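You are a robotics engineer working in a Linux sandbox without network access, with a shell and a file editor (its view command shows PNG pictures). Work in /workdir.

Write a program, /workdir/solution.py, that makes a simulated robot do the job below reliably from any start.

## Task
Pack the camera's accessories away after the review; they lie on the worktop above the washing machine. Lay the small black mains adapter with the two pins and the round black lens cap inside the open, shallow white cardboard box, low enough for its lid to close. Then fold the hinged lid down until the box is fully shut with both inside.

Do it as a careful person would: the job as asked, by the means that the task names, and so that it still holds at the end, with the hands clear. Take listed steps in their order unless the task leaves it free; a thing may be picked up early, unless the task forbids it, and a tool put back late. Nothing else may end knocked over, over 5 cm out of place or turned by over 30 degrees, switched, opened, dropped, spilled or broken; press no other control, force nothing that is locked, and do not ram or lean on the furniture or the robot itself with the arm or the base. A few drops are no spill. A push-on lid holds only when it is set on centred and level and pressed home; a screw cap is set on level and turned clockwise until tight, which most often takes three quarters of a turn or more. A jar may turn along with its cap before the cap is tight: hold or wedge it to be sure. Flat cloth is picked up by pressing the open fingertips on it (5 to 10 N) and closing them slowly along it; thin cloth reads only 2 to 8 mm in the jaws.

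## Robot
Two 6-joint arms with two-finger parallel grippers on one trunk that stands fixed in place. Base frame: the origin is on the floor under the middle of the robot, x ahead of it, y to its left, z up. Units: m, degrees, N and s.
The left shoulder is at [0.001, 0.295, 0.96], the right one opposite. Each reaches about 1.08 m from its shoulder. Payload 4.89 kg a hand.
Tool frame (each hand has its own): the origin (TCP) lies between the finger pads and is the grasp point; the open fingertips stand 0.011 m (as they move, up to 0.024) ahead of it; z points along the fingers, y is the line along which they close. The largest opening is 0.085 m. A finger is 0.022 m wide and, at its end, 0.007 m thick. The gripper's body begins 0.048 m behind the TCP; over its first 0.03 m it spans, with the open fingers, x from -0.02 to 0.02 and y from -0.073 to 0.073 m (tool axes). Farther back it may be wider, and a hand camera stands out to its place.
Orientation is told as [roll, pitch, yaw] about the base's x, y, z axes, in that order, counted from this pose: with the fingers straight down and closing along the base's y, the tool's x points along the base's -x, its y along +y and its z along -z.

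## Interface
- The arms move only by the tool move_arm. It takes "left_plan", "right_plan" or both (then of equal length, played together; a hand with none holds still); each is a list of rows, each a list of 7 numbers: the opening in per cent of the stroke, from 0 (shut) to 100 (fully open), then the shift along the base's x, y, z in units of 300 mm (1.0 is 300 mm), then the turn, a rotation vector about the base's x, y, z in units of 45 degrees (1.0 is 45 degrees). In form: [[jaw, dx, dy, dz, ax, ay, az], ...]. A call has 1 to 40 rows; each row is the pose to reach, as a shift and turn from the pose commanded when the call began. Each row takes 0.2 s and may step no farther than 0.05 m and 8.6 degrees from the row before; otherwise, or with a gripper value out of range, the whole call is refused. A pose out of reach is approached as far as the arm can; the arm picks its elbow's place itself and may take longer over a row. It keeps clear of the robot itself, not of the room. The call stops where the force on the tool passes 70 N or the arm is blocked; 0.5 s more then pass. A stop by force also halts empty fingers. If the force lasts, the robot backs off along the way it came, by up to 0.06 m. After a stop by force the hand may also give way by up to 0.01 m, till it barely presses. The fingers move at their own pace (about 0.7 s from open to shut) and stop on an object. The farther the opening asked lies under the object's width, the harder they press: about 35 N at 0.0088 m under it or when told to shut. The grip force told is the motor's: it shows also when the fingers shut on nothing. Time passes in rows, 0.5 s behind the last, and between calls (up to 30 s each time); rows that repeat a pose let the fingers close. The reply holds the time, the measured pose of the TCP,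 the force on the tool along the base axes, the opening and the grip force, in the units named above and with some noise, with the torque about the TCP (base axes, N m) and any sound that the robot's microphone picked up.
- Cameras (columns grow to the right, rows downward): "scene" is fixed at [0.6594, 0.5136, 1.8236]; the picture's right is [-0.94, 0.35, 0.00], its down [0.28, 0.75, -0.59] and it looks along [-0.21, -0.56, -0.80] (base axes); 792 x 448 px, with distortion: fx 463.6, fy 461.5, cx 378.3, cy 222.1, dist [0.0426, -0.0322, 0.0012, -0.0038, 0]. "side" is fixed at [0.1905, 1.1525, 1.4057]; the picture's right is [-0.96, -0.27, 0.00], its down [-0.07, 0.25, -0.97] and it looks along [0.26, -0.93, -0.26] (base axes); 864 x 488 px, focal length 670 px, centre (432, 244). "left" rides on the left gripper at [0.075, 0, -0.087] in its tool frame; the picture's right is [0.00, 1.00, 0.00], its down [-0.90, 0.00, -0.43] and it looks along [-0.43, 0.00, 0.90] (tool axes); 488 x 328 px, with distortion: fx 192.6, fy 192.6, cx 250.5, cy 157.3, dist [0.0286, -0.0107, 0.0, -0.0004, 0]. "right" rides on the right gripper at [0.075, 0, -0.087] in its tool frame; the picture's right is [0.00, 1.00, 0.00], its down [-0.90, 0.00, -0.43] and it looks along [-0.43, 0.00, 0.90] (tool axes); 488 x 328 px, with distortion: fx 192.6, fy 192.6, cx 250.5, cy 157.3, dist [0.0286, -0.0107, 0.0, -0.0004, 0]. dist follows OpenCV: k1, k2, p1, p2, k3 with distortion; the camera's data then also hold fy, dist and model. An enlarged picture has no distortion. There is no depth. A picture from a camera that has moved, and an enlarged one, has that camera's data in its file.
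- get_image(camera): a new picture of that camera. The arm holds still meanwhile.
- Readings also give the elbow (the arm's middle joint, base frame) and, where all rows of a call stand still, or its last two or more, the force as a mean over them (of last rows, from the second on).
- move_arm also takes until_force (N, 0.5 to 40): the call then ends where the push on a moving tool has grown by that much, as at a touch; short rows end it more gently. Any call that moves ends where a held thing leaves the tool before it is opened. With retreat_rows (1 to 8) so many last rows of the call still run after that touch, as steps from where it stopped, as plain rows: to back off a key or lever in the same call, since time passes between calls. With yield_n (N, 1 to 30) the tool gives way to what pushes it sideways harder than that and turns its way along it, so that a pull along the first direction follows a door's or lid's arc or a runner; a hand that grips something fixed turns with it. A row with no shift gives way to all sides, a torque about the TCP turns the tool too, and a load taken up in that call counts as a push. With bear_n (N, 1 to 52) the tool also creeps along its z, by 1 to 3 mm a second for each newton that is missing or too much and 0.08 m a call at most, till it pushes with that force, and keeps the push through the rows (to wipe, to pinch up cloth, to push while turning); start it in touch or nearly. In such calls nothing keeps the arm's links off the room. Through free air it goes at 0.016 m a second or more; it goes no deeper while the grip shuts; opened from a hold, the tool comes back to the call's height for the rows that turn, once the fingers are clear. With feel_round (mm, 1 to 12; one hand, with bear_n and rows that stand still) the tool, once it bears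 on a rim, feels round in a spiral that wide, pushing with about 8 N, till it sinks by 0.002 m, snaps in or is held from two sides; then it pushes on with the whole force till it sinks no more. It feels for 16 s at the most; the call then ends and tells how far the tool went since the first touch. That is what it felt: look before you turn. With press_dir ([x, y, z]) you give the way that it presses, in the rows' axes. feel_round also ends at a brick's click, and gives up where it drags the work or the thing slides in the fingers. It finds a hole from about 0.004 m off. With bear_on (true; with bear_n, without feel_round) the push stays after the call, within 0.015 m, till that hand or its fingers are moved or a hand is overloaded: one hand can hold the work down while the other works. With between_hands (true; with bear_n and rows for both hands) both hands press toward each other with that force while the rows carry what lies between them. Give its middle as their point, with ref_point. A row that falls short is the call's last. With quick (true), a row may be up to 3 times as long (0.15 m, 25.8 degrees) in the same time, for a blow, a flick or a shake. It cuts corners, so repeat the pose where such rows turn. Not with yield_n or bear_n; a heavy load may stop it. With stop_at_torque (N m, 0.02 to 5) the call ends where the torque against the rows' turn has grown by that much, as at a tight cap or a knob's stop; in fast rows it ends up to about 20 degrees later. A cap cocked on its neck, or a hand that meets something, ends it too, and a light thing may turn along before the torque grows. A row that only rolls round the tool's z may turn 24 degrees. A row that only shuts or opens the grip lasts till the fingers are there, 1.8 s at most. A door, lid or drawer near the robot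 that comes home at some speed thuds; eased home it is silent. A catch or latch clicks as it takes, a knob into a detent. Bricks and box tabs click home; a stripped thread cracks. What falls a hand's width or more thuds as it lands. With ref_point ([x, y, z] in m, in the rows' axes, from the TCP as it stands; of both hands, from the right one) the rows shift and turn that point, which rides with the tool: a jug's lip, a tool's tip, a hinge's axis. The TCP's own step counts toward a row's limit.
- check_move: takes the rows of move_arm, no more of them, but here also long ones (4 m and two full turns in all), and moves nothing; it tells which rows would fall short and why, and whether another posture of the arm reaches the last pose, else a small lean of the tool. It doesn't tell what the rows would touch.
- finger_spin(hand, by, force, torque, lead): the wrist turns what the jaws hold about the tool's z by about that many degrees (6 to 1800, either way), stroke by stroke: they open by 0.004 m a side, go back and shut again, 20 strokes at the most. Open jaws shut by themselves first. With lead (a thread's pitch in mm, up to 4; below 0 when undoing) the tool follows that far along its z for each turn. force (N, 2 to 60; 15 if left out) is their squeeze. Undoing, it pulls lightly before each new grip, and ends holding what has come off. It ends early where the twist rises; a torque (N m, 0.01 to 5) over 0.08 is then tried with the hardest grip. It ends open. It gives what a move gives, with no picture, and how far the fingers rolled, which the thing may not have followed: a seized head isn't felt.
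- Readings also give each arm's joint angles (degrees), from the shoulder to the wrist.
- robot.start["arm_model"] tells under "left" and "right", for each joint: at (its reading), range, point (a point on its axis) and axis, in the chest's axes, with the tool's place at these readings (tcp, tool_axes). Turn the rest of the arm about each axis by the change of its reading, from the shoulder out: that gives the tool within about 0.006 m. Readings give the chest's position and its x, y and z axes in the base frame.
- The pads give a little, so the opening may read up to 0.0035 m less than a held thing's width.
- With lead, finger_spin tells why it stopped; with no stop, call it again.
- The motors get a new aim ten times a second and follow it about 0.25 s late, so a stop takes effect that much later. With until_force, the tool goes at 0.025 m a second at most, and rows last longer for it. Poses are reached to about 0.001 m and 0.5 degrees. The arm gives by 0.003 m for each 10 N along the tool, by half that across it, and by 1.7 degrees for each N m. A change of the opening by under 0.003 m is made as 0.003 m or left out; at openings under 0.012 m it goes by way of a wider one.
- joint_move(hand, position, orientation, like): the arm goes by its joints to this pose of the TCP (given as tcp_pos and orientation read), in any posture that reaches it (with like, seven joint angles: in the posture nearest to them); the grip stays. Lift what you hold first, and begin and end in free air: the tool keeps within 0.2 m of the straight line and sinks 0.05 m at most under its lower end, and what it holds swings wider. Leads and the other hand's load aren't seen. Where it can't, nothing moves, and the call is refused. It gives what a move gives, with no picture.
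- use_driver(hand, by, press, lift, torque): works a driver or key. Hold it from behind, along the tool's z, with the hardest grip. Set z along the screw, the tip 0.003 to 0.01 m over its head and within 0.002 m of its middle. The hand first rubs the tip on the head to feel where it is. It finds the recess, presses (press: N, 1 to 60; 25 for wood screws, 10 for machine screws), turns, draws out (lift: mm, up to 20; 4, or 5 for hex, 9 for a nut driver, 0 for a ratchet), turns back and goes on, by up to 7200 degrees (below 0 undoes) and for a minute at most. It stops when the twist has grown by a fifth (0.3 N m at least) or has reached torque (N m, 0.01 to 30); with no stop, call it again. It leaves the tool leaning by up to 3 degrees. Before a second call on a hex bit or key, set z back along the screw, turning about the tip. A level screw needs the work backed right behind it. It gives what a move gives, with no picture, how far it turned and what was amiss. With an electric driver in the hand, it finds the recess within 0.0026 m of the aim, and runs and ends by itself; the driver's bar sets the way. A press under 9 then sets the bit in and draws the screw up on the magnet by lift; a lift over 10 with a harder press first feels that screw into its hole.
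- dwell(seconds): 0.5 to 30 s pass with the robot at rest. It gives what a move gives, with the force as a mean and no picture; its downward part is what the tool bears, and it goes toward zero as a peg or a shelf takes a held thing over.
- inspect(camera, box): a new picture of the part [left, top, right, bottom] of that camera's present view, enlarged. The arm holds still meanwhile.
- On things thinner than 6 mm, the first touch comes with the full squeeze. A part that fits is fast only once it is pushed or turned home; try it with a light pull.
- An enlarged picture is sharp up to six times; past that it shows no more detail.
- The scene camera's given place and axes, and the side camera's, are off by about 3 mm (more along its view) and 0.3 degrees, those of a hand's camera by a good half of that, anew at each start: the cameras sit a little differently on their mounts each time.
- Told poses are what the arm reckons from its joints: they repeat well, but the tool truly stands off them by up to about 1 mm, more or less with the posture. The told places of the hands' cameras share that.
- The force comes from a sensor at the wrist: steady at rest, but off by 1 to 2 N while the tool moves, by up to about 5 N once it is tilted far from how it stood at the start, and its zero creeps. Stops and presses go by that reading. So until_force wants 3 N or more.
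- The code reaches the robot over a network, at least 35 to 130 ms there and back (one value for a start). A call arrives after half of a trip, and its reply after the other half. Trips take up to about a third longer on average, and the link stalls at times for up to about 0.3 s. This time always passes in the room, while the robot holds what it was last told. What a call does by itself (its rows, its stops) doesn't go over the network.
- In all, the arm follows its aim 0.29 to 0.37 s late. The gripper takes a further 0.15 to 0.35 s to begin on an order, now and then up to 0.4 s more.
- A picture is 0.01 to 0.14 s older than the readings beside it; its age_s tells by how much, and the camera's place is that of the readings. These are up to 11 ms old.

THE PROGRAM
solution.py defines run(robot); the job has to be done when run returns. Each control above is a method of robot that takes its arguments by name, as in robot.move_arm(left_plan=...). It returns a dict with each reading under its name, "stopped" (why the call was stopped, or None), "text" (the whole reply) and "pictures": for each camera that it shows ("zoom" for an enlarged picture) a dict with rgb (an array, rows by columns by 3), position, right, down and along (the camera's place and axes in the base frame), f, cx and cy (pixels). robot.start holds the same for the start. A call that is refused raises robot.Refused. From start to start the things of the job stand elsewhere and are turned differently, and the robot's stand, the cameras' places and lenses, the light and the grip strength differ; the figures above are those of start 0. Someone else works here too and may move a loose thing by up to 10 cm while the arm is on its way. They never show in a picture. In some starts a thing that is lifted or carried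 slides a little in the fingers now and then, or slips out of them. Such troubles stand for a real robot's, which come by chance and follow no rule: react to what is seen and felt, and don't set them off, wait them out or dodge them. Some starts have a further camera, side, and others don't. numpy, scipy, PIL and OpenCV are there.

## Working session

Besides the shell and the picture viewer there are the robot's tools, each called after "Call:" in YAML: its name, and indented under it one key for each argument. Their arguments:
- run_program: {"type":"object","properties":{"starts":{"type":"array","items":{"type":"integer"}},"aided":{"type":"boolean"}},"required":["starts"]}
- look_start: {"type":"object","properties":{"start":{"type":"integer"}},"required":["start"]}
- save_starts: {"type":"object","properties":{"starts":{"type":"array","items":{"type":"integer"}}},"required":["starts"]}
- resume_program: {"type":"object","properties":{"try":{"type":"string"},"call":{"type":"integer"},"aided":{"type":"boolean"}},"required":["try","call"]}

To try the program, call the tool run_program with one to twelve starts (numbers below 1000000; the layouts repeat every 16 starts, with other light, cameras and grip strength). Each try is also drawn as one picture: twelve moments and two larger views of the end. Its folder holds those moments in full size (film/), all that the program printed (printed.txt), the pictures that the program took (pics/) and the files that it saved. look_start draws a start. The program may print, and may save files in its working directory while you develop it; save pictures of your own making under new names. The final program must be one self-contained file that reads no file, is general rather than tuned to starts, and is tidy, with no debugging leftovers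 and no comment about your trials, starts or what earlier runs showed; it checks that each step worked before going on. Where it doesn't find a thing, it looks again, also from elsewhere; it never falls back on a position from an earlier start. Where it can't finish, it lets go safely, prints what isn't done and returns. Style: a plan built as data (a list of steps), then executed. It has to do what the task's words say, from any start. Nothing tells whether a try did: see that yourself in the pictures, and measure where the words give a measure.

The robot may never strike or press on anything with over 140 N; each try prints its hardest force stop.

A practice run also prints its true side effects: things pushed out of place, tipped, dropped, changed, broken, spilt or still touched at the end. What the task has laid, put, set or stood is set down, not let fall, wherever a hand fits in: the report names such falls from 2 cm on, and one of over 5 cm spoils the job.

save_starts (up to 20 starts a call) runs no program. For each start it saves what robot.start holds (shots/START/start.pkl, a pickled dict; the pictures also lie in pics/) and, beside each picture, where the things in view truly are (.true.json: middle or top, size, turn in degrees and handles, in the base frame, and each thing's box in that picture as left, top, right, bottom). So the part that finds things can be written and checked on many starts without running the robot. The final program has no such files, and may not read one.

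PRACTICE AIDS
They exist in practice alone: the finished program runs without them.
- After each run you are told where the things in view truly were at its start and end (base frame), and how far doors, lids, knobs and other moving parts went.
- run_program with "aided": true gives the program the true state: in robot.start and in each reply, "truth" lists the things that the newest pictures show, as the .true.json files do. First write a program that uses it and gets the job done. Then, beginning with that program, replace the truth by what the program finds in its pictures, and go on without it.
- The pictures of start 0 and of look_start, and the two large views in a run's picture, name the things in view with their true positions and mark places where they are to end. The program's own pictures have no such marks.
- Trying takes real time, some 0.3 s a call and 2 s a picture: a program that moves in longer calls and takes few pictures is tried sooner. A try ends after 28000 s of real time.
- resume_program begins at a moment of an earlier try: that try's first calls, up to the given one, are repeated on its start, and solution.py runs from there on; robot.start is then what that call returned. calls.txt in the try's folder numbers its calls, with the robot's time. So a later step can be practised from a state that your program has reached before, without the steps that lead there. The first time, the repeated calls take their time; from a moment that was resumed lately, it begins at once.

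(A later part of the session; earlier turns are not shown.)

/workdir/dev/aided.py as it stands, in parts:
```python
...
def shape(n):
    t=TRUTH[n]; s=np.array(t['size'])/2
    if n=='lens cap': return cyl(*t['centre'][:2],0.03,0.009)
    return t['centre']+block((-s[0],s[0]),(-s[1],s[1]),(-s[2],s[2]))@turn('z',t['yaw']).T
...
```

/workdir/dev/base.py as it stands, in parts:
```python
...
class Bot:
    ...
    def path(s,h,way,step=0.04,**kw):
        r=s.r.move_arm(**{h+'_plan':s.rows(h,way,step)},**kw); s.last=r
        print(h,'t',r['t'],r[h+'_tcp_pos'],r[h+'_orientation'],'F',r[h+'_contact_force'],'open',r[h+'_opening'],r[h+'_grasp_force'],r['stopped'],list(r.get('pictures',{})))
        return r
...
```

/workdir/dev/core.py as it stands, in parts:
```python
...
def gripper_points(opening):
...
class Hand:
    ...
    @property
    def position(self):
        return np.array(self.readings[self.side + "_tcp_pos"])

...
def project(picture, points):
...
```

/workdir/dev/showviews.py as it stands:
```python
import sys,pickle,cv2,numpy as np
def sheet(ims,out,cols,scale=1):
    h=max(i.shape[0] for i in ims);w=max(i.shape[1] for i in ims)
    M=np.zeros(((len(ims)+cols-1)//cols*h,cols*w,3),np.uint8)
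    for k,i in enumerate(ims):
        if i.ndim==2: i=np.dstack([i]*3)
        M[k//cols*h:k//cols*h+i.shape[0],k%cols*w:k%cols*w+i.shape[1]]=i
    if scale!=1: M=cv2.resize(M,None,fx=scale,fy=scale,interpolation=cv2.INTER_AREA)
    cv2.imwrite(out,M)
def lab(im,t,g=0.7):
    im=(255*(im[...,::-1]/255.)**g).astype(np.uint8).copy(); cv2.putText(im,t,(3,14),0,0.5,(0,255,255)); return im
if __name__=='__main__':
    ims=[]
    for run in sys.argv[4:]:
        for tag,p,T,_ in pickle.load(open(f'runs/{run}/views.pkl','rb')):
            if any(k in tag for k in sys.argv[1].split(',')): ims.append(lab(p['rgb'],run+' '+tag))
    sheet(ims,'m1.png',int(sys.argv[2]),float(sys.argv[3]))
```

Call:
run_program:
  starts: [5,8,3,13,10,14]
  aided: true

```text
start 5: the program ran to its end; ended at 35 s after 56 calls; force stops 0; side effects: none; picture: runs/012_start5/film.png
truly, at the start (base frame, m): mains adapter middle [0.579, 0.138, 0.912], turned 172.0 degrees; camera box inside top [0.6, -0.21, 0.903], turned -90.0 degrees; lens cap middle [0.72, 0.16, 0.905], turned -90.0 degrees; camera box lid middle [0.7, -0.211, 1.026], turned to 98.0 degrees (shut 0.0, open 150.0); latte mug middle [0.571, -0.007, 0.964], turned 166.0 degrees; tea mug middle [0.641, 0.048, 0.954], turned 167.0 degrees; tumbler middle [0.62, 0.225, 0.946], turned -90.0 degrees; left heat dial middle [0.812, -0.046, 1.192], turned to 0.0 degrees (shut 0.0, open 300.0); right heat dial middle [0.8, -0.262, 1.192], turned to 0.0 degrees (shut 0.0, open 300.0); fryer timer dial middle [0.806, -0.154, 1.192], turned to 0.0 degrees (shut 0.0, open 300.0); camera box middle [0.6, -0.21, 0.918], turned -90.0 degrees; guide leaflet middle [0.6, -0.155, 0.904], its own corners [[0.548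, -0.123, 0.904], [0.552, -0.193, 0.904], [0.652, -0.187, 0.904], [0.648, -0.118, 0.904]], 100% lying open; soap drawer middle [0.543, 0.154, 0.791], slid to 0.0 (shut 0.0, open 0.19)
truly, at the end (base frame, m): mains adapter middle [0.579, 0.138, 0.912], turned 172.0 degrees; camera box inside top [0.6, -0.21, 0.903], turned -90.0 degrees; lens cap middle [0.72, 0.16, 0.905], turned -90.0 degrees; camera box lid middle [0.7, -0.211, 1.026], turned to 98.0 degrees (shut 0.0, open 150.0); left heat dial middle [0.812, -0.046, 1.192], turned to 0.0 degrees (shut 0.0, open 300.0); bottle cap middle [0.9, 0.078, 1.122], turned -70.0 degrees; fryer timer dial middle [0.806, -0.154, 1.192], turned to 0.0 degrees (shut 0.0, open 300.0); drink bottle middle [0.9, 0.078, 1.018], turned -70.0 degrees; tea mug middle [0.641, 0.048, 0.954], turned 167.0 degrees; latte mug middle [0.571, -0.007, 0.964], turned 166.0 degrees; tumbler middle [0.62, 0.225, 0.946], turned -90.0 degrees; crumpled baking paper middle [0.951, -0.12, 1.248], its own corners [[0.886, -0.072, 1.24], [0.906, -0.188, 1.243], [1.016, -0.164, 1.235], [1.0, -0.056, 1.24]], 83% lying open; left fryer drawer middle [0.828, -0.091, 0.992], slid to 0.0 (shut 0.0, open 0.2); right heat dial middle [0.8, -0.262, 1.192], turned to 0.0 degrees (shut 0.0, open 300.0); air fryer middle [0.923, -0.16, 1.069], turned -93.0 degrees; cereal bowl middle [0.94, 0.245, 0.934], turned -90.0 degrees
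truly, parts that move: camera box lid turns from 0 (shut) to 150 (open) degrees: 98 at the start, 98 to 98 on the way, 98 at the end; left heat dial turns from 0 (shut) to 300 (open) degrees: 0 at the start, 0 to 0 on the way, 0 at the end; right heat dial turns from 0 (shut) to 300 (open) degrees: 0 at the start, 0 to 0 on the way, 0 at the end; fryer timer dial turns from 0 (shut) to 300 (open) degrees: 0 at the start, 0 to 0 on the way, 0 at the end; soap drawer slides from 0 (shut) to 190 (open) mm: 0 at the start, 0 to 0 on the way, 0 at the end; left fryer drawer slides from 0 (shut) to 200 (open) mm: 0 at the start, 0 to 0 on the way, 0 at the end; right fryer drawer slides from 0 (shut) to 200 (open) mm: 0 at the start, 0 to 0 on the way, 0 at the end; tap spout turns from 0 (shut) to 60 (open) degrees: 0 at the start, 0 to 0 on the way, 0 at the end

start 8: the program ran to its end; ended at 35 s after 56 calls; force stops 0; side effects: none; picture: runs/012_start8/film.png
truly, at the start (base frame, m): mains adapter middle [0.536, 0.249, 0.912], turned -56.0 degrees; camera box inside top [0.6, -0.11, 0.903], turned -90.0 degrees; lens cap middle [0.72, 0.26, 0.905], turned -90.0 degrees; camera box lid middle [0.7, -0.111, 1.026], turned to 98.0 degrees (shut 0.0, open 150.0); camera box middle [0.6, -0.11, 0.918], turned -90.0 degrees; right heat dial middle [0.8, -0.162, 1.192], turned to 0.0 degrees (shut 0.0, open 300.0); guide leaflet middle [0.6, -0.055, 0.904], its own corners [[0.548, -0.023, 0.904], [0.552, -0.093, 0.904], [0.652, -0.087, 0.904], [0.648, -0.018, 0.904]], 100% lying open; fryer timer dial middle [0.806, -0.054, 1.192], turned to 0.0 degrees (shut 0.0, open 300.0); latte mug middle [0.571, 0.093, 0.964], turned 166.0 degrees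; left heat dial middle [0.812, 0.054, 1.192], turned to 0.0 degrees (shut 0.0, open 300.0); right fryer drawer middle [0.818, -0.171, 0.996], slid to 0.0 (shut 0.0, open 0.2); tea mug middle [0.641, 0.148, 0.954], turned 167.0 degrees
truly, at the end (base frame, m): mains adapter middle [0.536, 0.249, 0.912], turned -56.0 degrees; camera box inside top [0.6, -0.11, 0.903], turned -90.0 degrees; lens cap middle [0.72, 0.26, 0.905], turned -90.0 degrees; camera box lid middle [0.7, -0.111, 1.026], turned to 98.0 degrees (shut 0.0, open 150.0); left heat dial middle [0.812, 0.054, 1.192], turned to 0.0 degrees (shut 0.0, open 300.0); fryer timer dial middle [0.806, -0.054, 1.192], turned to 0.0 degrees (shut 0.0, open 300.0); bottle cap middle [0.9, 0.178, 1.122], turned -70.0 degrees; crumpled baking paper middle [0.951, -0.02, 1.248], its own corners [[0.886, 0.028, 1.24], [0.906, -0.088, 1.243], [1.017, -0.064, 1.235], [1.0, 0.044, 1.24]], 83% lying open; left fryer drawer middle [0.828, 0.009, 0.992], slid to 0.0 (shut 0.0, open 0.2); right heat dial middle [0.8, -0.162, 1.192], turned to 0.0 degrees (shut 0.0, open 300.0); tea mug middle [0.641, 0.148, 0.954], turned 167.0 degrees; drink bottle middle [0.9, 0.178, 1.018], turned -70.0 degrees; latte mug middle [0.571, 0.093, 0.964], turned 166.0 degrees; air fryer middle [0.923, -0.06, 1.069], turned -93.0 degrees; crumpled wrapper middle [0.942, -0.178, 1.251], its own corners [[0.882, -0.1, 1.237], [0.868, -0.24, 1.239], [0.997, -0.264, 1.236], [1.013, -0.117, 1.234]], 77% lying open; tumbler middle [0.62, 0.325, 0.946], turned -90.0 degrees
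truly, parts that move: camera box lid turns from 0 (shut) to 150 (open) degrees: 98 at the start, 98 to 98 on the way, 98 at the end; right heat dial turns from 0 (shut) to 300 (open) degrees: 0 at the start, 0 to 0 on the way, 0 at the end; fryer timer dial turns from 0 (shut) to 300 (open) degrees: 0 at the start, 0 to 0 on the way, 0 at the end; left heat dial turns from 0 (shut) to 300 (open) degrees: 0 at the start, 0 to 0 on the way, 0 at the end; right fryer drawer slides from 0 (shut) to 200 (open) mm: 0 at the start, 0 to 0 on the way, 0 at the end; left fryer drawer slides from 0 (shut) to 200 (open) mm: 0 at the start, 0 to 0 on the way, 0 at the end; tap spout turns from 0 (shut) to 60 (open) degrees: 0 at the start, 0 to 0 on the way, 0 at the end

start 3: the program ran to its end; ended at 36 s after 56 calls; force stops 0; side effects: none; picture: runs/012_start3/film.png
truly, at the start (base frame, m): mains adapter middle [0.633, 0.147, 0.912], turned 1.0 degrees; camera box inside top [0.7, -0.16, 0.903], turned -90.0 degrees; lens cap middle [0.82, 0.21, 0.905], turned -90.0 degrees; camera box lid middle [0.8, -0.161, 1.026], turned to 98.0 degrees (shut 0.0, open 150.0)
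truly, at the end (base frame, m): mains adapter middle [0.633, 0.147, 0.912], turned 1.0 degrees; camera box inside top [0.7, -0.16, 0.903], turned -90.0 degrees; lens cap middle [0.82, 0.21, 0.905], turned -90.0 degrees; camera box lid middle [0.8, -0.161, 1.026], turned to 98.0 degrees (shut 0.0, open 150.0); left heat dial middle [0.912, 0.004, 1.192], turned to 0.0 degrees (shut 0.0, open 300.0); latte mug middle [0.671, 0.043, 0.964], turned 166.0 degrees; tea mug middle [0.741, 0.098, 0.954], turned 167.0 degrees; fryer timer dial middle [0.906, -0.104, 1.192], turned to 0.0 degrees (shut 0.0, open 300.0); bottle cap middle [1.0, 0.128, 1.122], turned -70.0 degrees; tumbler middle [0.72, 0.275, 0.946], turned -90.0 degrees; left fryer drawer middle [0.928, -0.041, 0.992], slid to 0.0 (shut 0.0, open 0.2); drink bottle middle [1.0, 0.128, 1.018], turned -70.0 degrees; right heat dial middle [0.9, -0.212, 1.192], turned to 0.0 degrees (shut 0.0, open 300.0); crumpled baking paper middle [1.051, -0.07, 1.248], its own corners [[0.986, -0.022, 1.24], [1.006, -0.138, 1.243], [1.116, -0.114, 1.235], [1.1, -0.006, 1.24]], 83% lying open; guide leaflet middle [0.7, -0.105, 0.904], its own corners [[0.648, -0.073, 0.904], [0.652, -0.143, 0.904], [0.752, -0.138, 0.904], [0.748, -0.068, 0.904]], 100% lying open; air fryer middle [1.023, -0.11, 1.069], turned -93.0 degrees
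truly, parts that move: camera box lid turns from 0 (shut) to 150 (open) degrees: 98 at the start, 98 to 98 on the way, 98 at the end; fryer timer dial turns from 0 (shut) to 300 (open) degrees: 0 at the start, 0 to 0 on the way, 0 at the end; left heat dial turns from 0 (shut) to 300 (open) degrees: 0 at the start, 0 to 0 on the way, 0 at the end; right heat dial turns from 0 (shut) to 300 (open) degrees: 0 at the start, 0 to 0 on the way, 0 at the end; left fryer drawer slides from 0 (shut) to 200 (open) mm: 0 at the start, 0 to 0 on the way, 0 at the end; right fryer drawer slides from 0 (shut) to 200 (open) mm: 0 at the start, 0 to 0 on the way, 0 at the end; tap spout turns from 0 (shut) to 60 (open) degrees: 0 at the start, 0 to 0 on the way, 0 at the end

start 13: the program ran to its end; ended at 38 s after 56 calls; force stops 0; side effects: none; picture: runs/012_start13/film.png
truly, at the start (base frame, m): mains adapter middle [0.779, 0.313, 0.912], turned 157.0 degrees; camera box inside top [0.65, -0.16, 0.903], turned -90.0 degrees; lens cap middle [0.77, 0.21, 0.905], turned -90.0 degrees; camera box lid middle [0.75, -0.161, 1.026], turned to 98.0 degrees (shut 0.0, open 150.0); camera box middle [0.65, -0.16, 0.918], turned -90.0 degrees; latte mug middle [0.621, 0.043, 0.964], turned 166.0 degrees; guide leaflet middle [0.65, -0.105, 0.904], its own corners [[0.598, -0.073, 0.904], [0.602, -0.143, 0.904], [0.702, -0.137, 0.904], [0.698, -0.068, 0.904]], 100% lying open; right heat dial middle [0.85, -0.212, 1.192], turned to 0.0 degrees (shut 0.0, open 300.0); fryer timer dial middle [0.856, -0.104, 1.192], turned to 0.0 degrees (shut 0.0, open 300.0)
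truly, at the end (base frame, m): mains adapter middle [0.779, 0.313, 0.912], turned 157.0 degrees; camera box inside top [0.65, -0.16, 0.903], turned -90.0 degrees; lens cap middle [0.77, 0.21, 0.905], turned -90.0 degrees; camera box lid middle [0.75, -0.161, 1.026], turned to 98.0 degrees (shut 0.0, open 150.0); left heat dial middle [0.862, 0.004, 1.192], turned to 0.0 degrees (shut 0.0, open 300.0); bottle cap middle [0.95, 0.128, 1.122], turned -70.0 degrees; fryer timer dial middle [0.856, -0.104, 1.192], turned to 0.0 degrees (shut 0.0, open 300.0); tea mug middle [0.691, 0.098, 0.954], turned 167.0 degrees; latte mug middle [0.621, 0.043, 0.964], turned 166.0 degrees; drink bottle middle [0.95, 0.128, 1.018], turned -70.0 degrees; left fryer drawer middle [0.878, -0.041, 0.992], slid to 0.0 (shut 0.0, open 0.2); tumbler middle [0.67, 0.275, 0.946], turned -90.0 degrees; crumpled baking paper middle [1.001, -0.07, 1.248], its own corners [[0.936, -0.022, 1.24], [0.956, -0.138, 1.243], [1.066, -0.114, 1.235], [1.05, -0.006, 1.24]], 83% lying open; right heat dial middle [0.85, -0.212, 1.192], turned to 0.0 degrees (shut 0.0, open 300.0); air fryer middle [0.973, -0.11, 1.069], turned -93.0 degrees; guide leaflet middle [0.65, -0.105, 0.904], its own corners [[0.598, -0.073, 0.904], [0.602, -0.143, 0.904], [0.702, -0.137, 0.904], [0.698, -0.068, 0.904]], 100% lying open
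truly, parts that move: camera box lid turns from 0 (shut) to 150 (open) degrees: 98 at the start, 98 to 98 on the way, 98 at the end; right heat dial turns from 0 (shut) to 300 (open) degrees: 0 at the start, 0 to 0 on the way, 0 at the end; fryer timer dial turns from 0 (shut) to 300 (open) degrees: 0 at the start, 0 to 0 on the way, 0 at the end; left heat dial turns from 0 (shut) to 300 (open) degrees: 0 at the start, 0 to 0 on the way, 0 at the end; left fryer drawer slides from 0 (shut) to 200 (open) mm: 0 at the start, 0 to 0 on the way, 0 at the end; right fryer drawer slides from 0 (shut) to 200 (open) mm: 0 at the start, 0 to 0 on the way, 0 at the end; tap spout turns from 0 (shut) to 60 (open) degrees: 0 at the start, 0 to 0 on the way, 0 at the end; fridge wall switch turns from -10 (shut) to 10 (open) degrees: 10 at the start, 10 to 10 on the way, 10 at the end

start 10: the program ran to its end; ended at 38 s after 56 calls; force stops 0; side effects: none; picture: runs/012_start10/film.png
truly, at the start (base frame, m): mains adapter middle [0.565, 0.27, 0.912], turned -91.0 degrees; camera box inside top [0.65, -0.21, 0.903], turned -90.0 degrees; lens cap middle [0.77, 0.16, 0.905], turned -90.0 degrees; camera box lid middle [0.75, -0.211, 1.026], turned to 98.0 degrees (shut 0.0, open 150.0); latte mug middle [0.621, -0.007, 0.964], turned 166.0 degrees; camera box middle [0.65, -0.21, 0.918], turned -90.0 degrees; guide leaflet middle [0.65, -0.155, 0.904], its own corners [[0.598, -0.123, 0.904], [0.602, -0.193, 0.904], [0.702, -0.187, 0.904], [0.698, -0.118, 0.904]], 100% lying open; right heat dial middle [0.85, -0.262, 1.192], turned to 0.0 degrees (shut 0.0, open 300.0); fryer timer dial middle [0.856, -0.154, 1.192], turned to 0.0 degrees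 (shut 0.0, open 300.0)
truly, at the end (base frame, m): mains adapter middle [0.565, 0.27, 0.912], turned -91.0 degrees; camera box inside top [0.65, -0.21, 0.903], turned -90.0 degrees; lens cap middle [0.77, 0.16, 0.905], turned -90.0 degrees; camera box lid middle [0.75, -0.211, 1.026], turned to 98.0 degrees (shut 0.0, open 150.0); left heat dial middle [0.862, -0.046, 1.192], turned to 0.0 degrees (shut 0.0, open 300.0); bottle cap middle [0.95, 0.078, 1.122], turned -70.0 degrees; tea mug middle [0.691, 0.048, 0.954], turned 167.0 degrees; fryer timer dial middle [0.856, -0.154, 1.192], turned to 0.0 degrees (shut 0.0, open 300.0); latte mug middle [0.621, -0.007, 0.964], turned 166.0 degrees; tumbler middle [0.67, 0.225, 0.946], turned -90.0 degrees; drink bottle middle [0.95, 0.078, 1.018], turned -70.0 degrees; left fryer drawer middle [0.878, -0.091, 0.992], slid to 0.0 (shut 0.0, open 0.2); crumpled baking paper middle [1.001, -0.12, 1.248], its own corners [[0.936, -0.072, 1.24], [0.956, -0.188, 1.243], [1.066, -0.164, 1.235], [1.05, -0.056, 1.24]], 83% lying open; right heat dial middle [0.85, -0.262, 1.192], turned to 0.0 degrees (shut 0.0, open 300.0); air fryer middle [0.973, -0.16, 1.069], turned -93.0 degrees; camera box middle [0.65, -0.21, 0.918], turned -90.0 degrees
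truly, parts that move: camera box lid turns from 0 (shut) to 150 (open) degrees: 98 at the start, 98 to 98 on the way, 98 at the end; right heat dial turns from 0 (shut) to 300 (open) degrees: 0 at the start, 0 to 0 on the way, 0 at the end; fryer timer dial turns from 0 (shut) to 300 (open) degrees: 0 at the start, 0 to 0 on the way, 0 at the end; left heat dial turns from 0 (shut) to 300 (open) degrees: 0 at the start, 0 to 0 on the way, 0 at the end; left fryer drawer slides from 0 (shut) to 200 (open) mm: 0 at the start, 0 to 0 on the way, 0 at the end; right fryer drawer slides from 0 (shut) to 200 (open) mm: 0 at the start, 0 to 0 on the way, 0 at the end; tap spout turns from 0 (shut) to 60 (open) degrees: 0 at the start, 0 to 0 on the way, 0 at the end; washer wall switch turns from -10 (shut) to 10 (open) degrees: 10 at the start, 10 to 10 on the way, 10 at the end

start 14: the program ran to its end; ended at 36 s after 56 calls; force stops 0; side effects: none; picture: runs/012_start14/film.png
truly, at the start (base frame, m): mains adapter middle [0.577, 0.152, 0.912], turned 129.0 degrees; camera box inside top [0.65, -0.16, 0.903], turned -90.0 degrees; lens cap middle [0.77, 0.21, 0.905], turned -90.0 degrees; camera box lid middle [0.75, -0.16, 1.026], turned to 98.0 degrees (shut 0.0, open 150.0)
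truly, at the end (base frame, m): mains adapter middle [0.577, 0.152, 0.912], turned 129.0 degrees; camera box inside top [0.65, -0.16, 0.903], turned -90.0 degrees; lens cap middle [0.77, 0.21, 0.905], turned -90.0 degrees; camera box lid middle [0.75, -0.16, 1.026], turned to 98.0 degrees (shut 0.0, open 150.0); left heat dial middle [0.862, 0.004, 1.192], turned to 0.0 degrees (shut 0.0, open 300.0); bottle cap middle [0.95, 0.128, 1.122], turned -70.0 degrees; fryer timer dial middle [0.856, -0.104, 1.192], turned to 0.0 degrees (shut 0.0, open 300.0); tea mug middle [0.691, 0.098, 0.954], turned 167.0 degrees; latte mug middle [0.621, 0.043, 0.964], turned 166.0 degrees; drink bottle middle [0.95, 0.128, 1.018], turned -70.0 degrees; left fryer drawer middle [0.878, -0.041, 0.992], slid to 0.0 (shut 0.0, open 0.2); crumpled baking paper middle [1.001, -0.069, 1.248], its own corners [[0.936, -0.022, 1.24], [0.956, -0.138, 1.243], [1.067, -0.114, 1.235], [1.05, -0.006, 1.24]], 83% lying open; tumbler middle [0.67, 0.275, 0.946], turned -90.0 degrees; right heat dial middle [0.851, -0.212, 1.192], turned to 0.0 degrees (shut 0.0, open 300.0); air fryer middle [0.973, -0.11, 1.069], turned -93.0 degrees; guide leaflet middle [0.65, -0.105, 0.904], its own corners [[0.598, -0.073, 0.904], [0.602, -0.143, 0.904], [0.702, -0.137, 0.904], [0.698, -0.067, 0.904]], 100% lying open
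truly, parts that move: camera box lid turns from 0 (shut) to 150 (open) degrees: 98 at the start, 98 to 98 on the way, 98 at the end; left heat dial turns from 0 (shut) to 300 (open) degrees: 0 at the start, 0 to 0 on the way, 0 at the end; fryer timer dial turns from 0 (shut) to 300 (open) degrees: 0 at the start, 0 to 0 on the way, 0 at the end; right heat dial turns from 0 (shut) to 300 (open) degrees: 0 at the start, 0 to 0 on the way, 0 at the end; left fryer drawer slides from 0 (shut) to 200 (open) mm: 0 at the start, 0 to 0 on the way, 0 at the end; right fryer drawer slides from 0 (shut) to 200 (open) mm: 0 at the start, 0 to 0 on the way, 0 at the end; tap spout turns from 0 (shut) to 60 (open) degrees: 0 at the start, 0 to 0 on the way, 0 at the end; washer wall switch turns from -10 (shut) to 10 (open) degrees: 10 at the start, 10 to 10 on the way, 10 at the end
```

```bash
cd /workdir && cat > dev/sweep.py <<'E'
import sys,pickle,time,cv2,numpy as np
sys.path.insert(0,'dev')
from core import *
from showviews import sheet,lab
def hand_mask(p,pose):
    pos,A,w=pose
    G=gripper_points(w); G=G[(G[:,2]>-0.08)&(G[:,0]<0.03)]
    P=pos+G@A.T; uv=project(p,P); d=(P-p['position'])@p['along']
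    m=np.ones(p['rgb'].shape[:2],np.uint8)
    for (u,v),z in zip(uv,d):
        if z>0.02: cv2.circle(m,(int(u),int(v)),int(p['f']*0.007/z),0,-1)
    return m
def edge_field(p,mask,sig=1.0,lo=2.0,hi=3.5,spread=1.0):
    g=cv2.GaussianBlur(p['rgb'].astype(np.float32).mean(2),(0,0),sig)
    L=np.log(g+0.25*np.median(g))
    gx,gy=cv2.Sobel(L,cv2.CV_32F,1,0),cv2.Sobel(L,cv2.CV_32F,0,1)
    mag=np.hypot(gx,gy); unit=np.percentile(mag[mask>0],35)
    s=20/unit
    E=cv2.Canny(np.clip(gx*s,-2e4,2e4).astype(np.int16),np.clip(gy*s,-2e4,2e4).astype(np.int16),20*lo,20*hi,L2gradient=True)>0
    h,w=g.shape; v,u=np.mgrid[:h,:w]; u=(u-p['cx'])/p['f']; v=(v-p['cy'])/p['f']
    n=gx[...,None]*p['right']+gy[...,None]*p['down']-(gx*u+gy*v)[...,None]*p['along']
    th=2*np.arctan2(n[...,1],n[...,0])
    F=np.dstack([np.cos(th),np.sin(th)])*(E*mask)[...,None]
    F=cv2.GaussianBlur(F.astype(np.float32),(0,0),spread)*spread*2.5
    F/=np.maximum(np.linalg.norm(F,axis=2,keepdims=True),1)
    return np.dstack([F,mask]).astype(np.float32),E
def homog(p,z,x0,y0,res):
    K=np.array([[p['f'],0,p['cx']],[0,p['f'],p['cy']],[0,0,1]])@np.array([p['right'],p['down'],p['along']])
    return K@np.array([[0,res,x0-p['position'][0]],[res,0,y0-p['position'][1]],[0,0,z-p['position'][2]]])
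def layer(views,z,x0,y0,shape,res):
    acc=np.zeros(shape+(3,),np.float32)
    for p,F in views:
        acc+=cv2.warpPerspective(F,homog(p,z,x0,y0,res),shape[::-1],flags=cv2.INTER_LINEAR|cv2.WARP_INVERSE_MAP)
    return acc
def load(run,tags=('full',),**k):
    S,T=pickle.load(open(f'runs/{run}/survey.pkl','rb'))
    V=[];Es=[]
    for tag,p,side,pose in S:
        if tag in tags:
            F,E=edge_field(p,hand_mask(p,pose),**k); V.append((p,F)); Es.append(E)
    return V,T,Es
if __name__=='__main__':
    ims=[]
    for run in sys.argv[1:]:
        V,T,Es=load(run)
        for k in (1,2,13,17):
            p,F=V[k]; im=lab(p['rgb'],run); im[Es[k]]=(0,255,0); im[F[...,2]==0]//=3; ims.append(im)
    sheet(ims,'m1.png',4)
E
python3 dev/sweep.py 012_start5 012_start8 012_start3
```

```text
(no output)
```

View /workdir/m1.png

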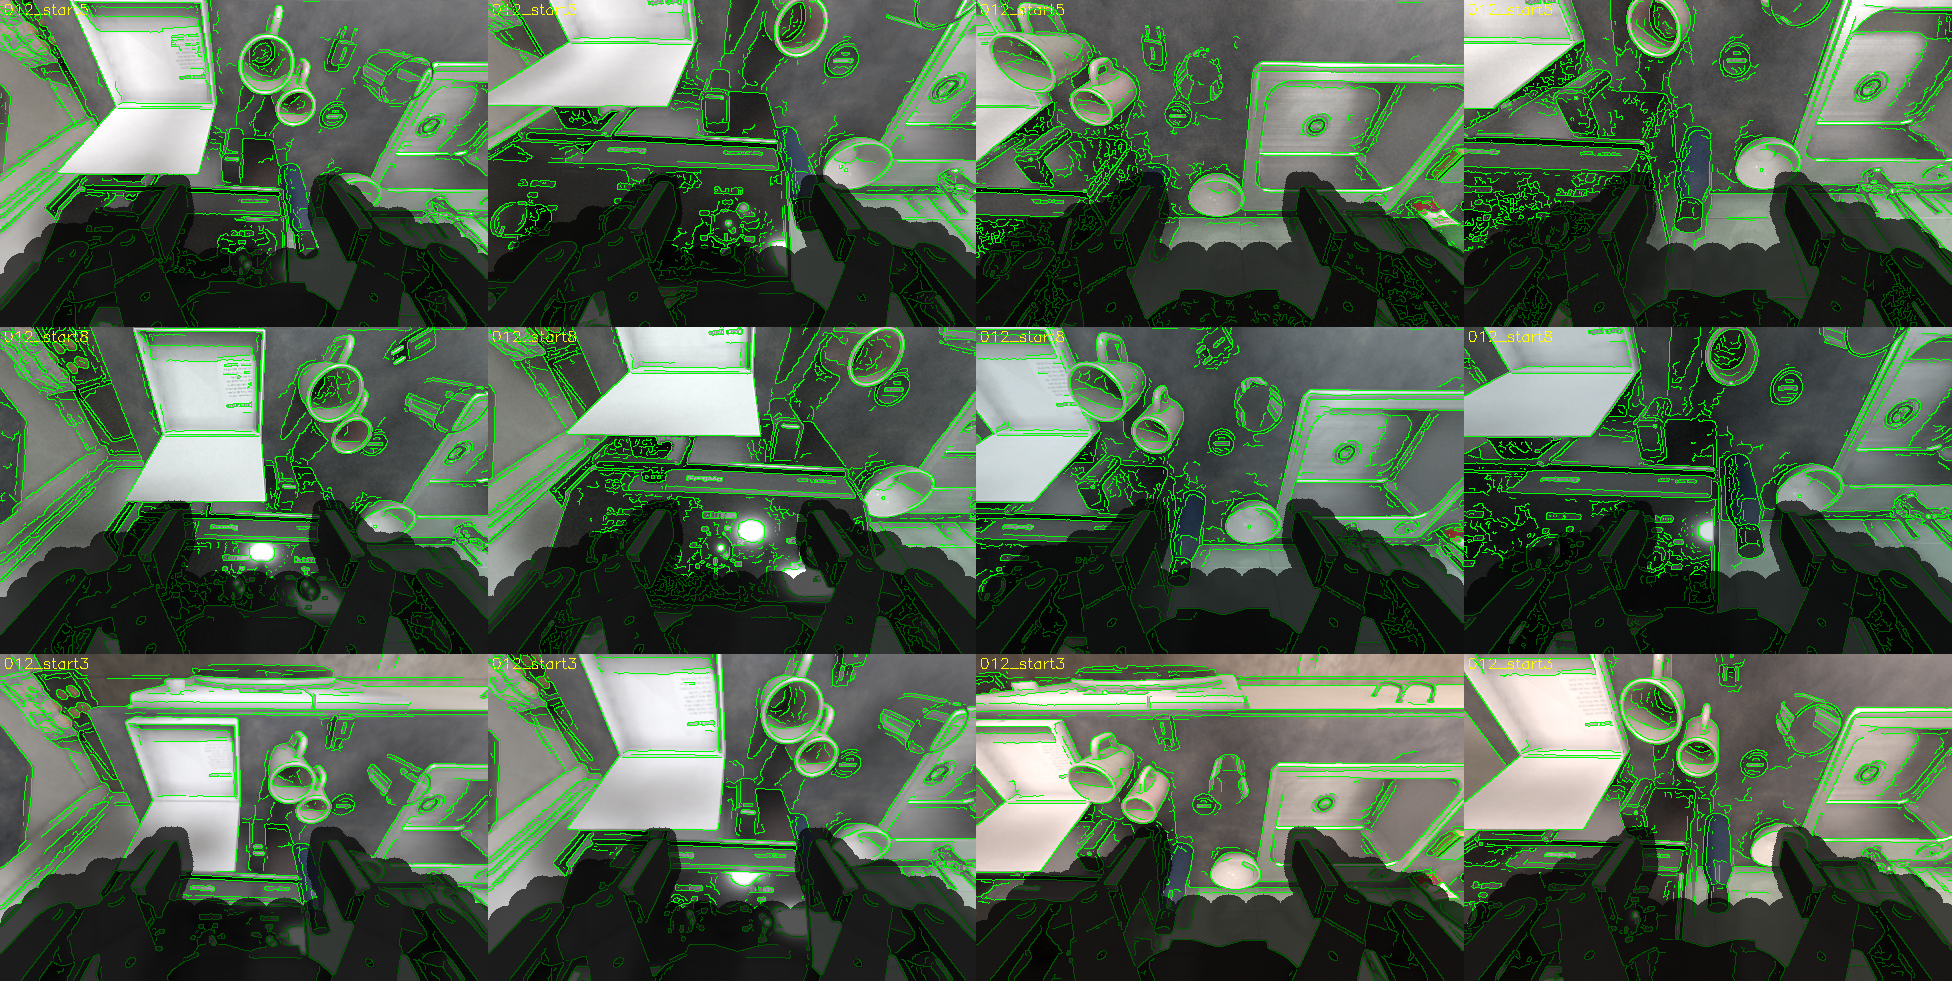

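```bash
cd /workdir && cat > dev/t_sweep.py <<'E'
import sys; sys.path.insert(0,'dev')
from sweep import *
def volume(V,x0,y0,shape,res,zs):
    out=[];cnt=[]
    for z in zs:
        a=layer(V,z,x0,y0,shape,res)
        out.append(np.hypot(a[...,0],a[...,1])); cnt.append(a[...,2])
    return np.array(out),np.array(cnt)
if __name__=='__main__':
  ims=[]
  tags=sys.argv[1].split(',')
  for run in sys.argv[2:]:
    t=time.time()
    V,T,_=load(run,tags,sig=0.8)
    off=np.array(T['camera box inside']['top'][:2])-[.6,-.21]
    zs=np.arange(0.9,1.24,0.003); res=0.002
    S,C=volume(V,0.46+off[0],-0.36+off[1],(250,370),res,zs)
    Q=S/(C+3*len(tags))
    print(run,time.time()-t)
    mx=Q.max(0); am=Q.argmax(0)
    ims.append(cv2.applyColorMap(np.clip(mx*400,0,255).astype(np.uint8),cv2.COLORMAP_INFERNO))
    for thr in(0.3,0.38):
        H=np.where(Q>thr,np.arange(len(zs))[:,None,None],-1).max(0)
        im=cv2.applyColorMap((H*255//len(zs)).clip(0).astype(np.uint8),cv2.COLORMAP_TURBO); im[H<0]=0; ims.append(im)
  sheet([cv2.resize(i,None,fx=1.6,fy=1.6,interpolation=cv2.INTER_NEAREST) for i in ims],'m1.png',3)
E
python3 dev/t_sweep.py full 012_start5 012_start8 012_start3
```

```text
012_start5 2.4415807723999023
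012_start8 2.2738935947418213
012_start3 2.1004669666290283
```

View /workdir/m1.png

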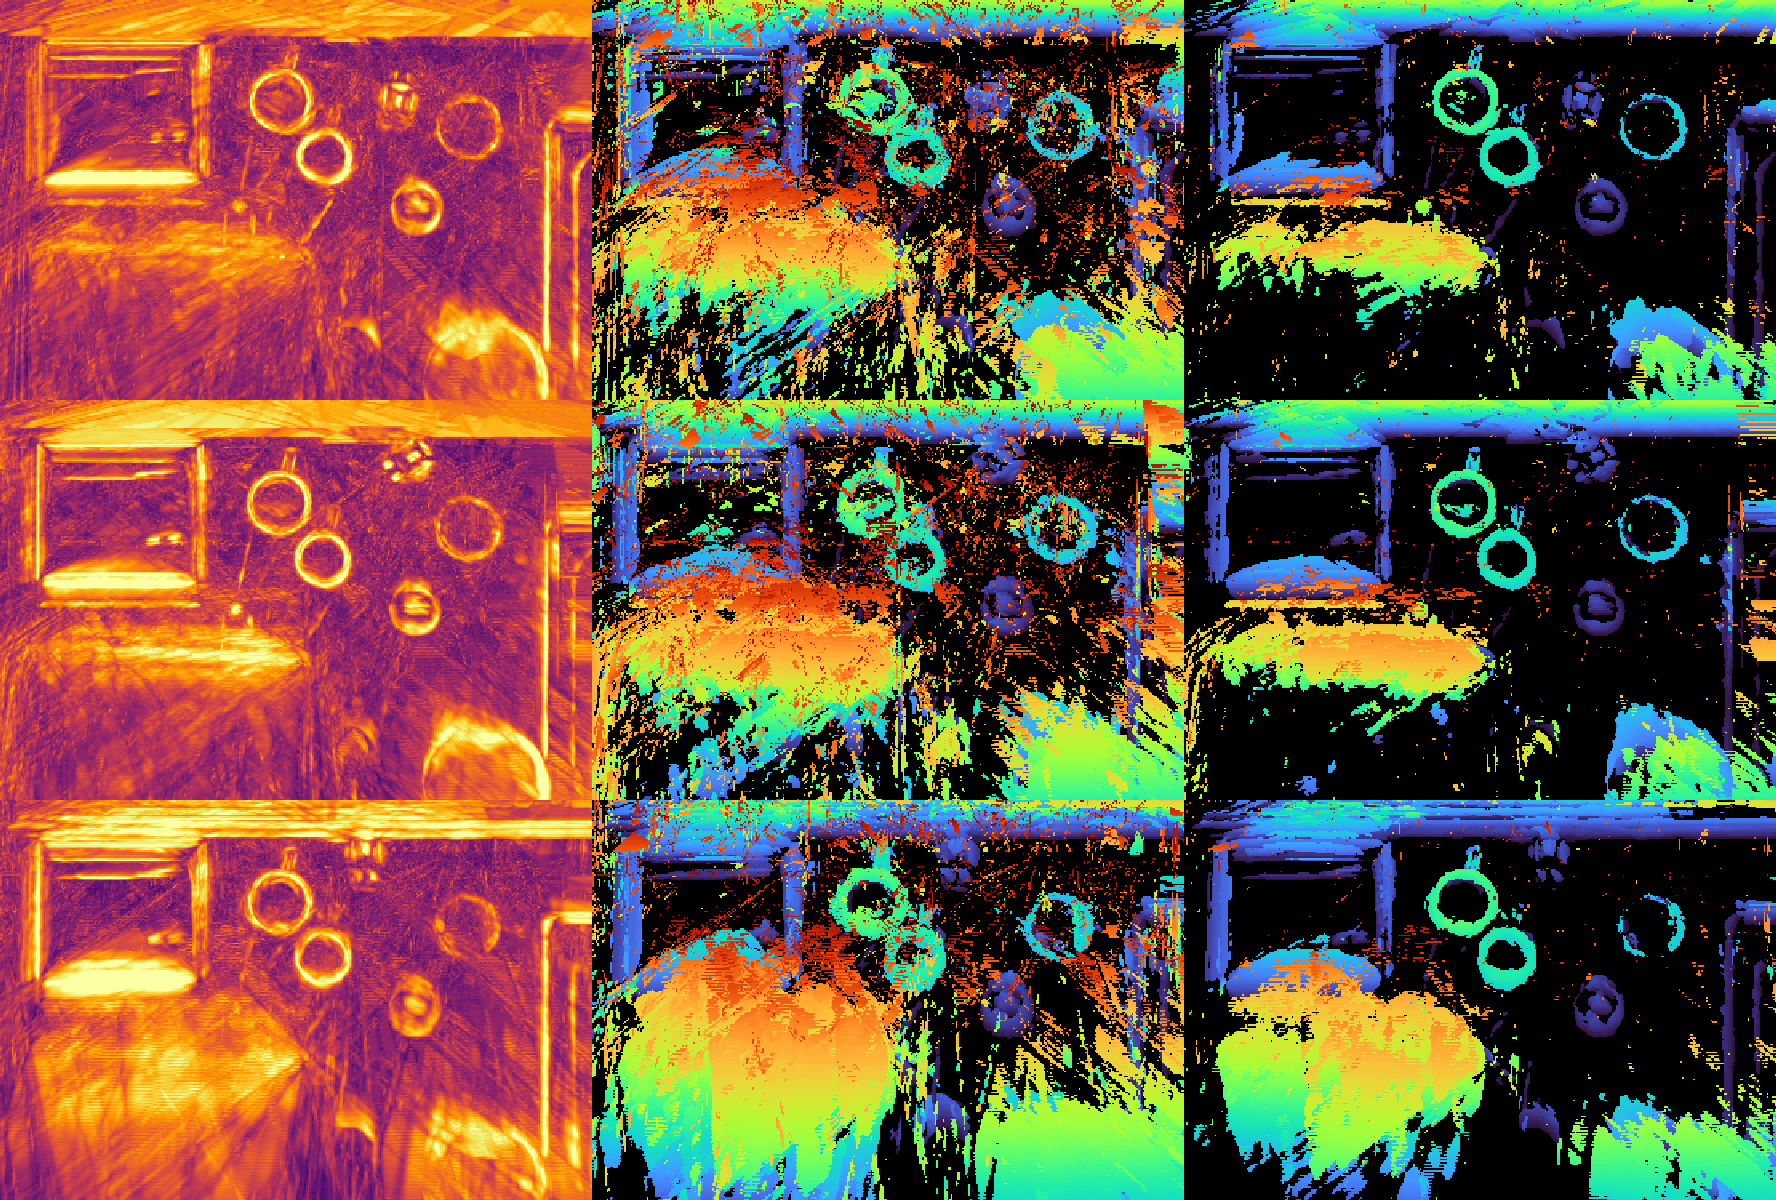

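```bash
cd /workdir && cat > dev/t_sweep2.py <<'E'
import sys; sys.path.insert(0,'dev')
from sweep import *
from scipy import ndimage
def signed_field(p,mask,sig=0.8,win=2.0,floor=2.0):
    g=cv2.GaussianBlur(p['rgb'].astype(np.float32).mean(2),(0,0),sig)
    L=np.log(g+0.5*np.median(g))
    gx,gy=cv2.Sobel(L,cv2.CV_32F,1,0),cv2.Sobel(L,cv2.CV_32F,0,1)
    mag=np.hypot(gx,gy); unit=np.percentile(mag[mask>0],35)
    w=mag/np.sqrt(cv2.GaussianBlur(mag**2,(0,0),win)*2+(floor*unit)**2)
    w=np.minimum(w,1)
    h,W=g.shape; v,u=np.mgrid[:h,:W]; u=(u-p['cx'])/p['f']; v=(v-p['cy'])/p['f']
    n=gx[...,None]*p['right']+gy[...,None]*p['down']-(gx*u+gy*v)[...,None]*p['along']
    th=np.arctan2(n[...,1],n[...,0]); w=w*mask
    s=20/unit
    E=cv2.Canny(np.clip(gx*s,-2e4,2e4).astype(np.int16),np.clip(gy*s,-2e4,2e4).astype(np.int16),35,60,L2gradient=True)>0
    return np.dstack([np.cos(th)*w,np.sin(th)*w,mask]).astype(np.float32),E&(mask>0)
def cloud(S,x0,y0,shape,res,zs,prior=3,blur=1.0,**k):
    V=[];R=[]
    for tag,p,side,pose in S:
        F,E=signed_field(p,hand_mask(p,pose),**k); V.append((p,F))
        v,u=np.nonzero(E)
        d=((u-p['cx'])[:,None]*p['right']+(v-p['cy'])[:,None]*p['down'])/p['f']+p['along']
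        ok=d[:,2]<-0.2; d=d[ok]/-d[ok,2:]
        R.append(np.c_[np.tile(p['position'],(len(d),1)),d[:,:2],F[v,u,:2][ok],np.full(len(d),len(V))])
    R=np.vstack(R).astype(np.float32); best=np.zeros(len(R),np.float32); bz=np.zeros(len(R),np.float32)
    nrm=R[:,5:7]/np.maximum(np.linalg.norm(R[:,5:7],axis=1,keepdims=True),1e-6)
    for z in zs:
        a=layer(V,z,x0,y0,shape,res)
        m=a[...,:2]/(a[...,2:]+prior)
        q=np.sqrt(cv2.GaussianBlur((m**2).sum(2),(0,0),blur))
        ij=np.rint((R[:,:2]+R[:,3:5]*(R[:,2:3]-z)-[x0,y0])/res).astype(int)
        ins=(ij>=0).all(1)&(ij<shape).all(1); i,j=ij[ins].T
        s=np.zeros(len(R),np.float32)
        s[ins]=0.5*((m[i,j]*nrm[ins]).sum(1)+q[i,j])
        up=s>best; best[up]=s[up]; bz[up]=z
    P=np.c_[R[:,:2]+R[:,3:5]*(R[:,2:3]-bz[:,None]),bz]
    return P,best,R[:,7]
if __name__=='__main__':
  ims=[]
  tags=sys.argv[1].split(',')
  for run in sys.argv[2:]:
    t=time.time()
    S,T=pickle.load(open(f'runs/{run}/survey.pkl','rb')); S=[s for s in S if s[0] in tags]
    off=np.array(T['camera box inside']['top'][:2])-[.6,-.21]
    zs=np.arange(0.78,1.24,0.003); res=0.002; x0,y0=0.46+off[0],-0.36+off[1]; shape=(250,370)
    P,b,vid=cloud(S,x0-.06,y0-.04,(330,420),res,zs,prior=3*len(tags))
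    print(run,time.time()-t,len(P))
    for thr,nv in((0.2,4),(0.25,4),(0.3,4)):
        ok=(b>thr)&(P[:,2]>0.905); Q=P[ok]
        cnt=cKDTree(Q).query_ball_point(Q,0.004,return_length=True); Q=Q[cnt>=nv*3*len(tags)]
        ij=np.rint((Q[:,:2]-[x0,y0])/res).astype(int); ins=(ij>=0).all(1)&(ij<shape).all(1)
        H=np.zeros(shape); np.maximum.at(H,tuple(ij[ins].T),Q[ins,2]-0.9)
        im=cv2.applyColorMap((H/0.34*255).clip(0,255).astype(np.uint8),cv2.COLORMAP_TURBO); im[H<=0]=0; ims.append(im)
  sheet([cv2.resize(i,None,fx=1.6,fy=1.6,interpolation=cv2.INTER_NEAREST) for i in ims],'m1.png',3)
E
python3 dev/t_sweep2.py full,mid 012_start5 012_start8 012_start3
```

```text
012_start5 12.0241219997406 518744
012_start8 12.592572450637817 519232
012_start3 10.92699646949768 456297
```

View /workdir/m1.png

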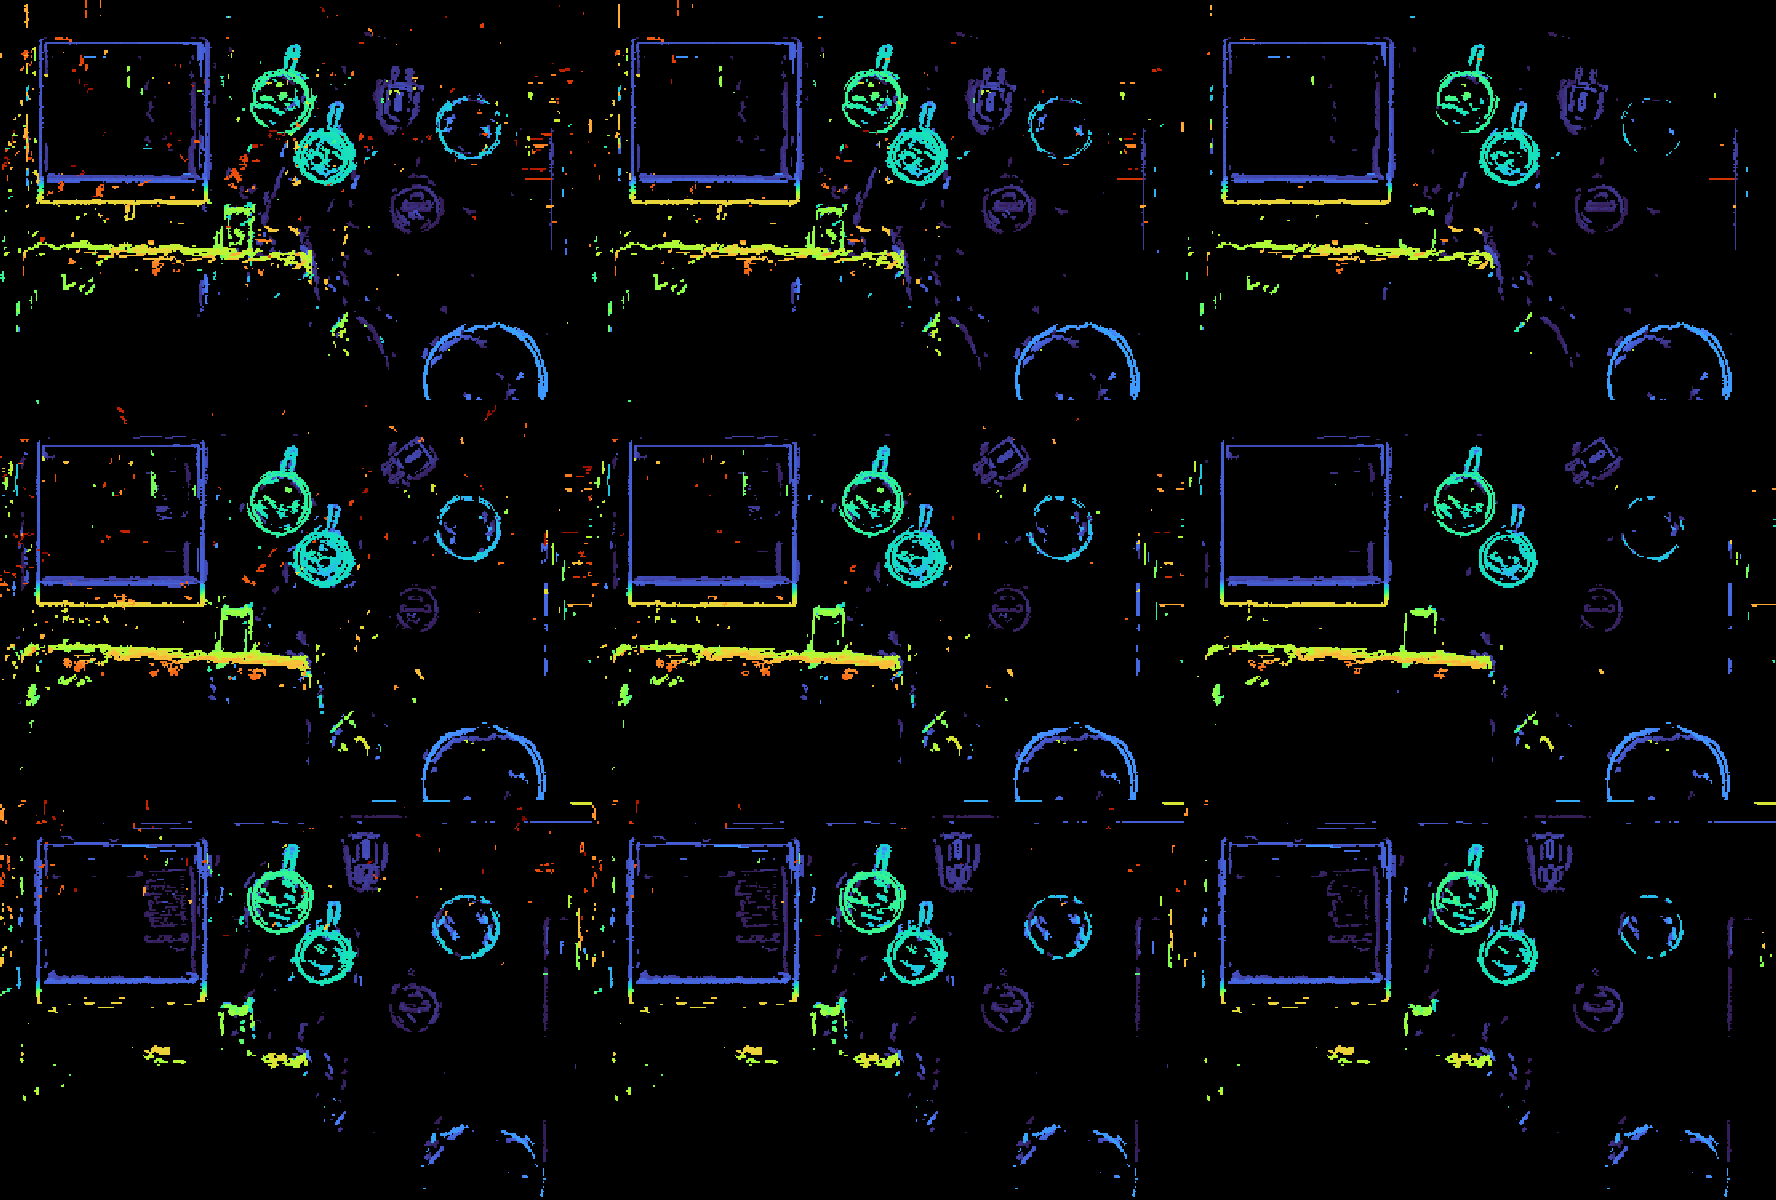

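```bash
cd /workdir
cat > dev/t_look.py <<'E'
import sys; sys.path.insert(0,'dev')
from t_sweep2 import *
ims=[[] for _ in range(6)]
for run in sys.argv[1:]:
    S,T=pickle.load(open(f'runs/{run}/survey.pkl','rb'))
    V=[(p,signed_field(p,hand_mask(p,pose))[0]) for tag,p,side,pose in S]
    VI=[(p,np.dstack([p['rgb'].mean(2)*F[...,2],F[...,2],F[...,2]]).astype(np.float32)) for p,F in V]
    for k,(n,z) in enumerate((('mains adapter',0.912),('mains adapter',0.922),('lens cap',0.907))):
        c=T[n]['centre']; a=(z,c[0]-.06,c[1]-.06,(240,240),0.0005)
        I=layer(VI,*a); I=I[...,0]/(I[...,2]+1e-3); I=np.clip(I/np.median(I)*110,0,255).astype(np.uint8)
        F=layer(V,*a); m=F[...,:2]/(F[...,2:]+3)
        hsv=np.dstack([np.degrees(np.arctan2(m[...,1],m[...,0]))%360/2,np.full(I.shape,255),np.clip(np.linalg.norm(m,axis=2)*450,0,255)]).astype(np.uint8)
        ims[2*k].append(I); ims[2*k+1].append(cv2.cvtColor(hsv,cv2.COLOR_HSV2BGR))
sheet(sum(ims,[]),'m1.png',len(sys.argv)-1)
E
python3 dev/t_look.py 012_start{5,8,3,13,10,14}
```

```text
(no output)
```

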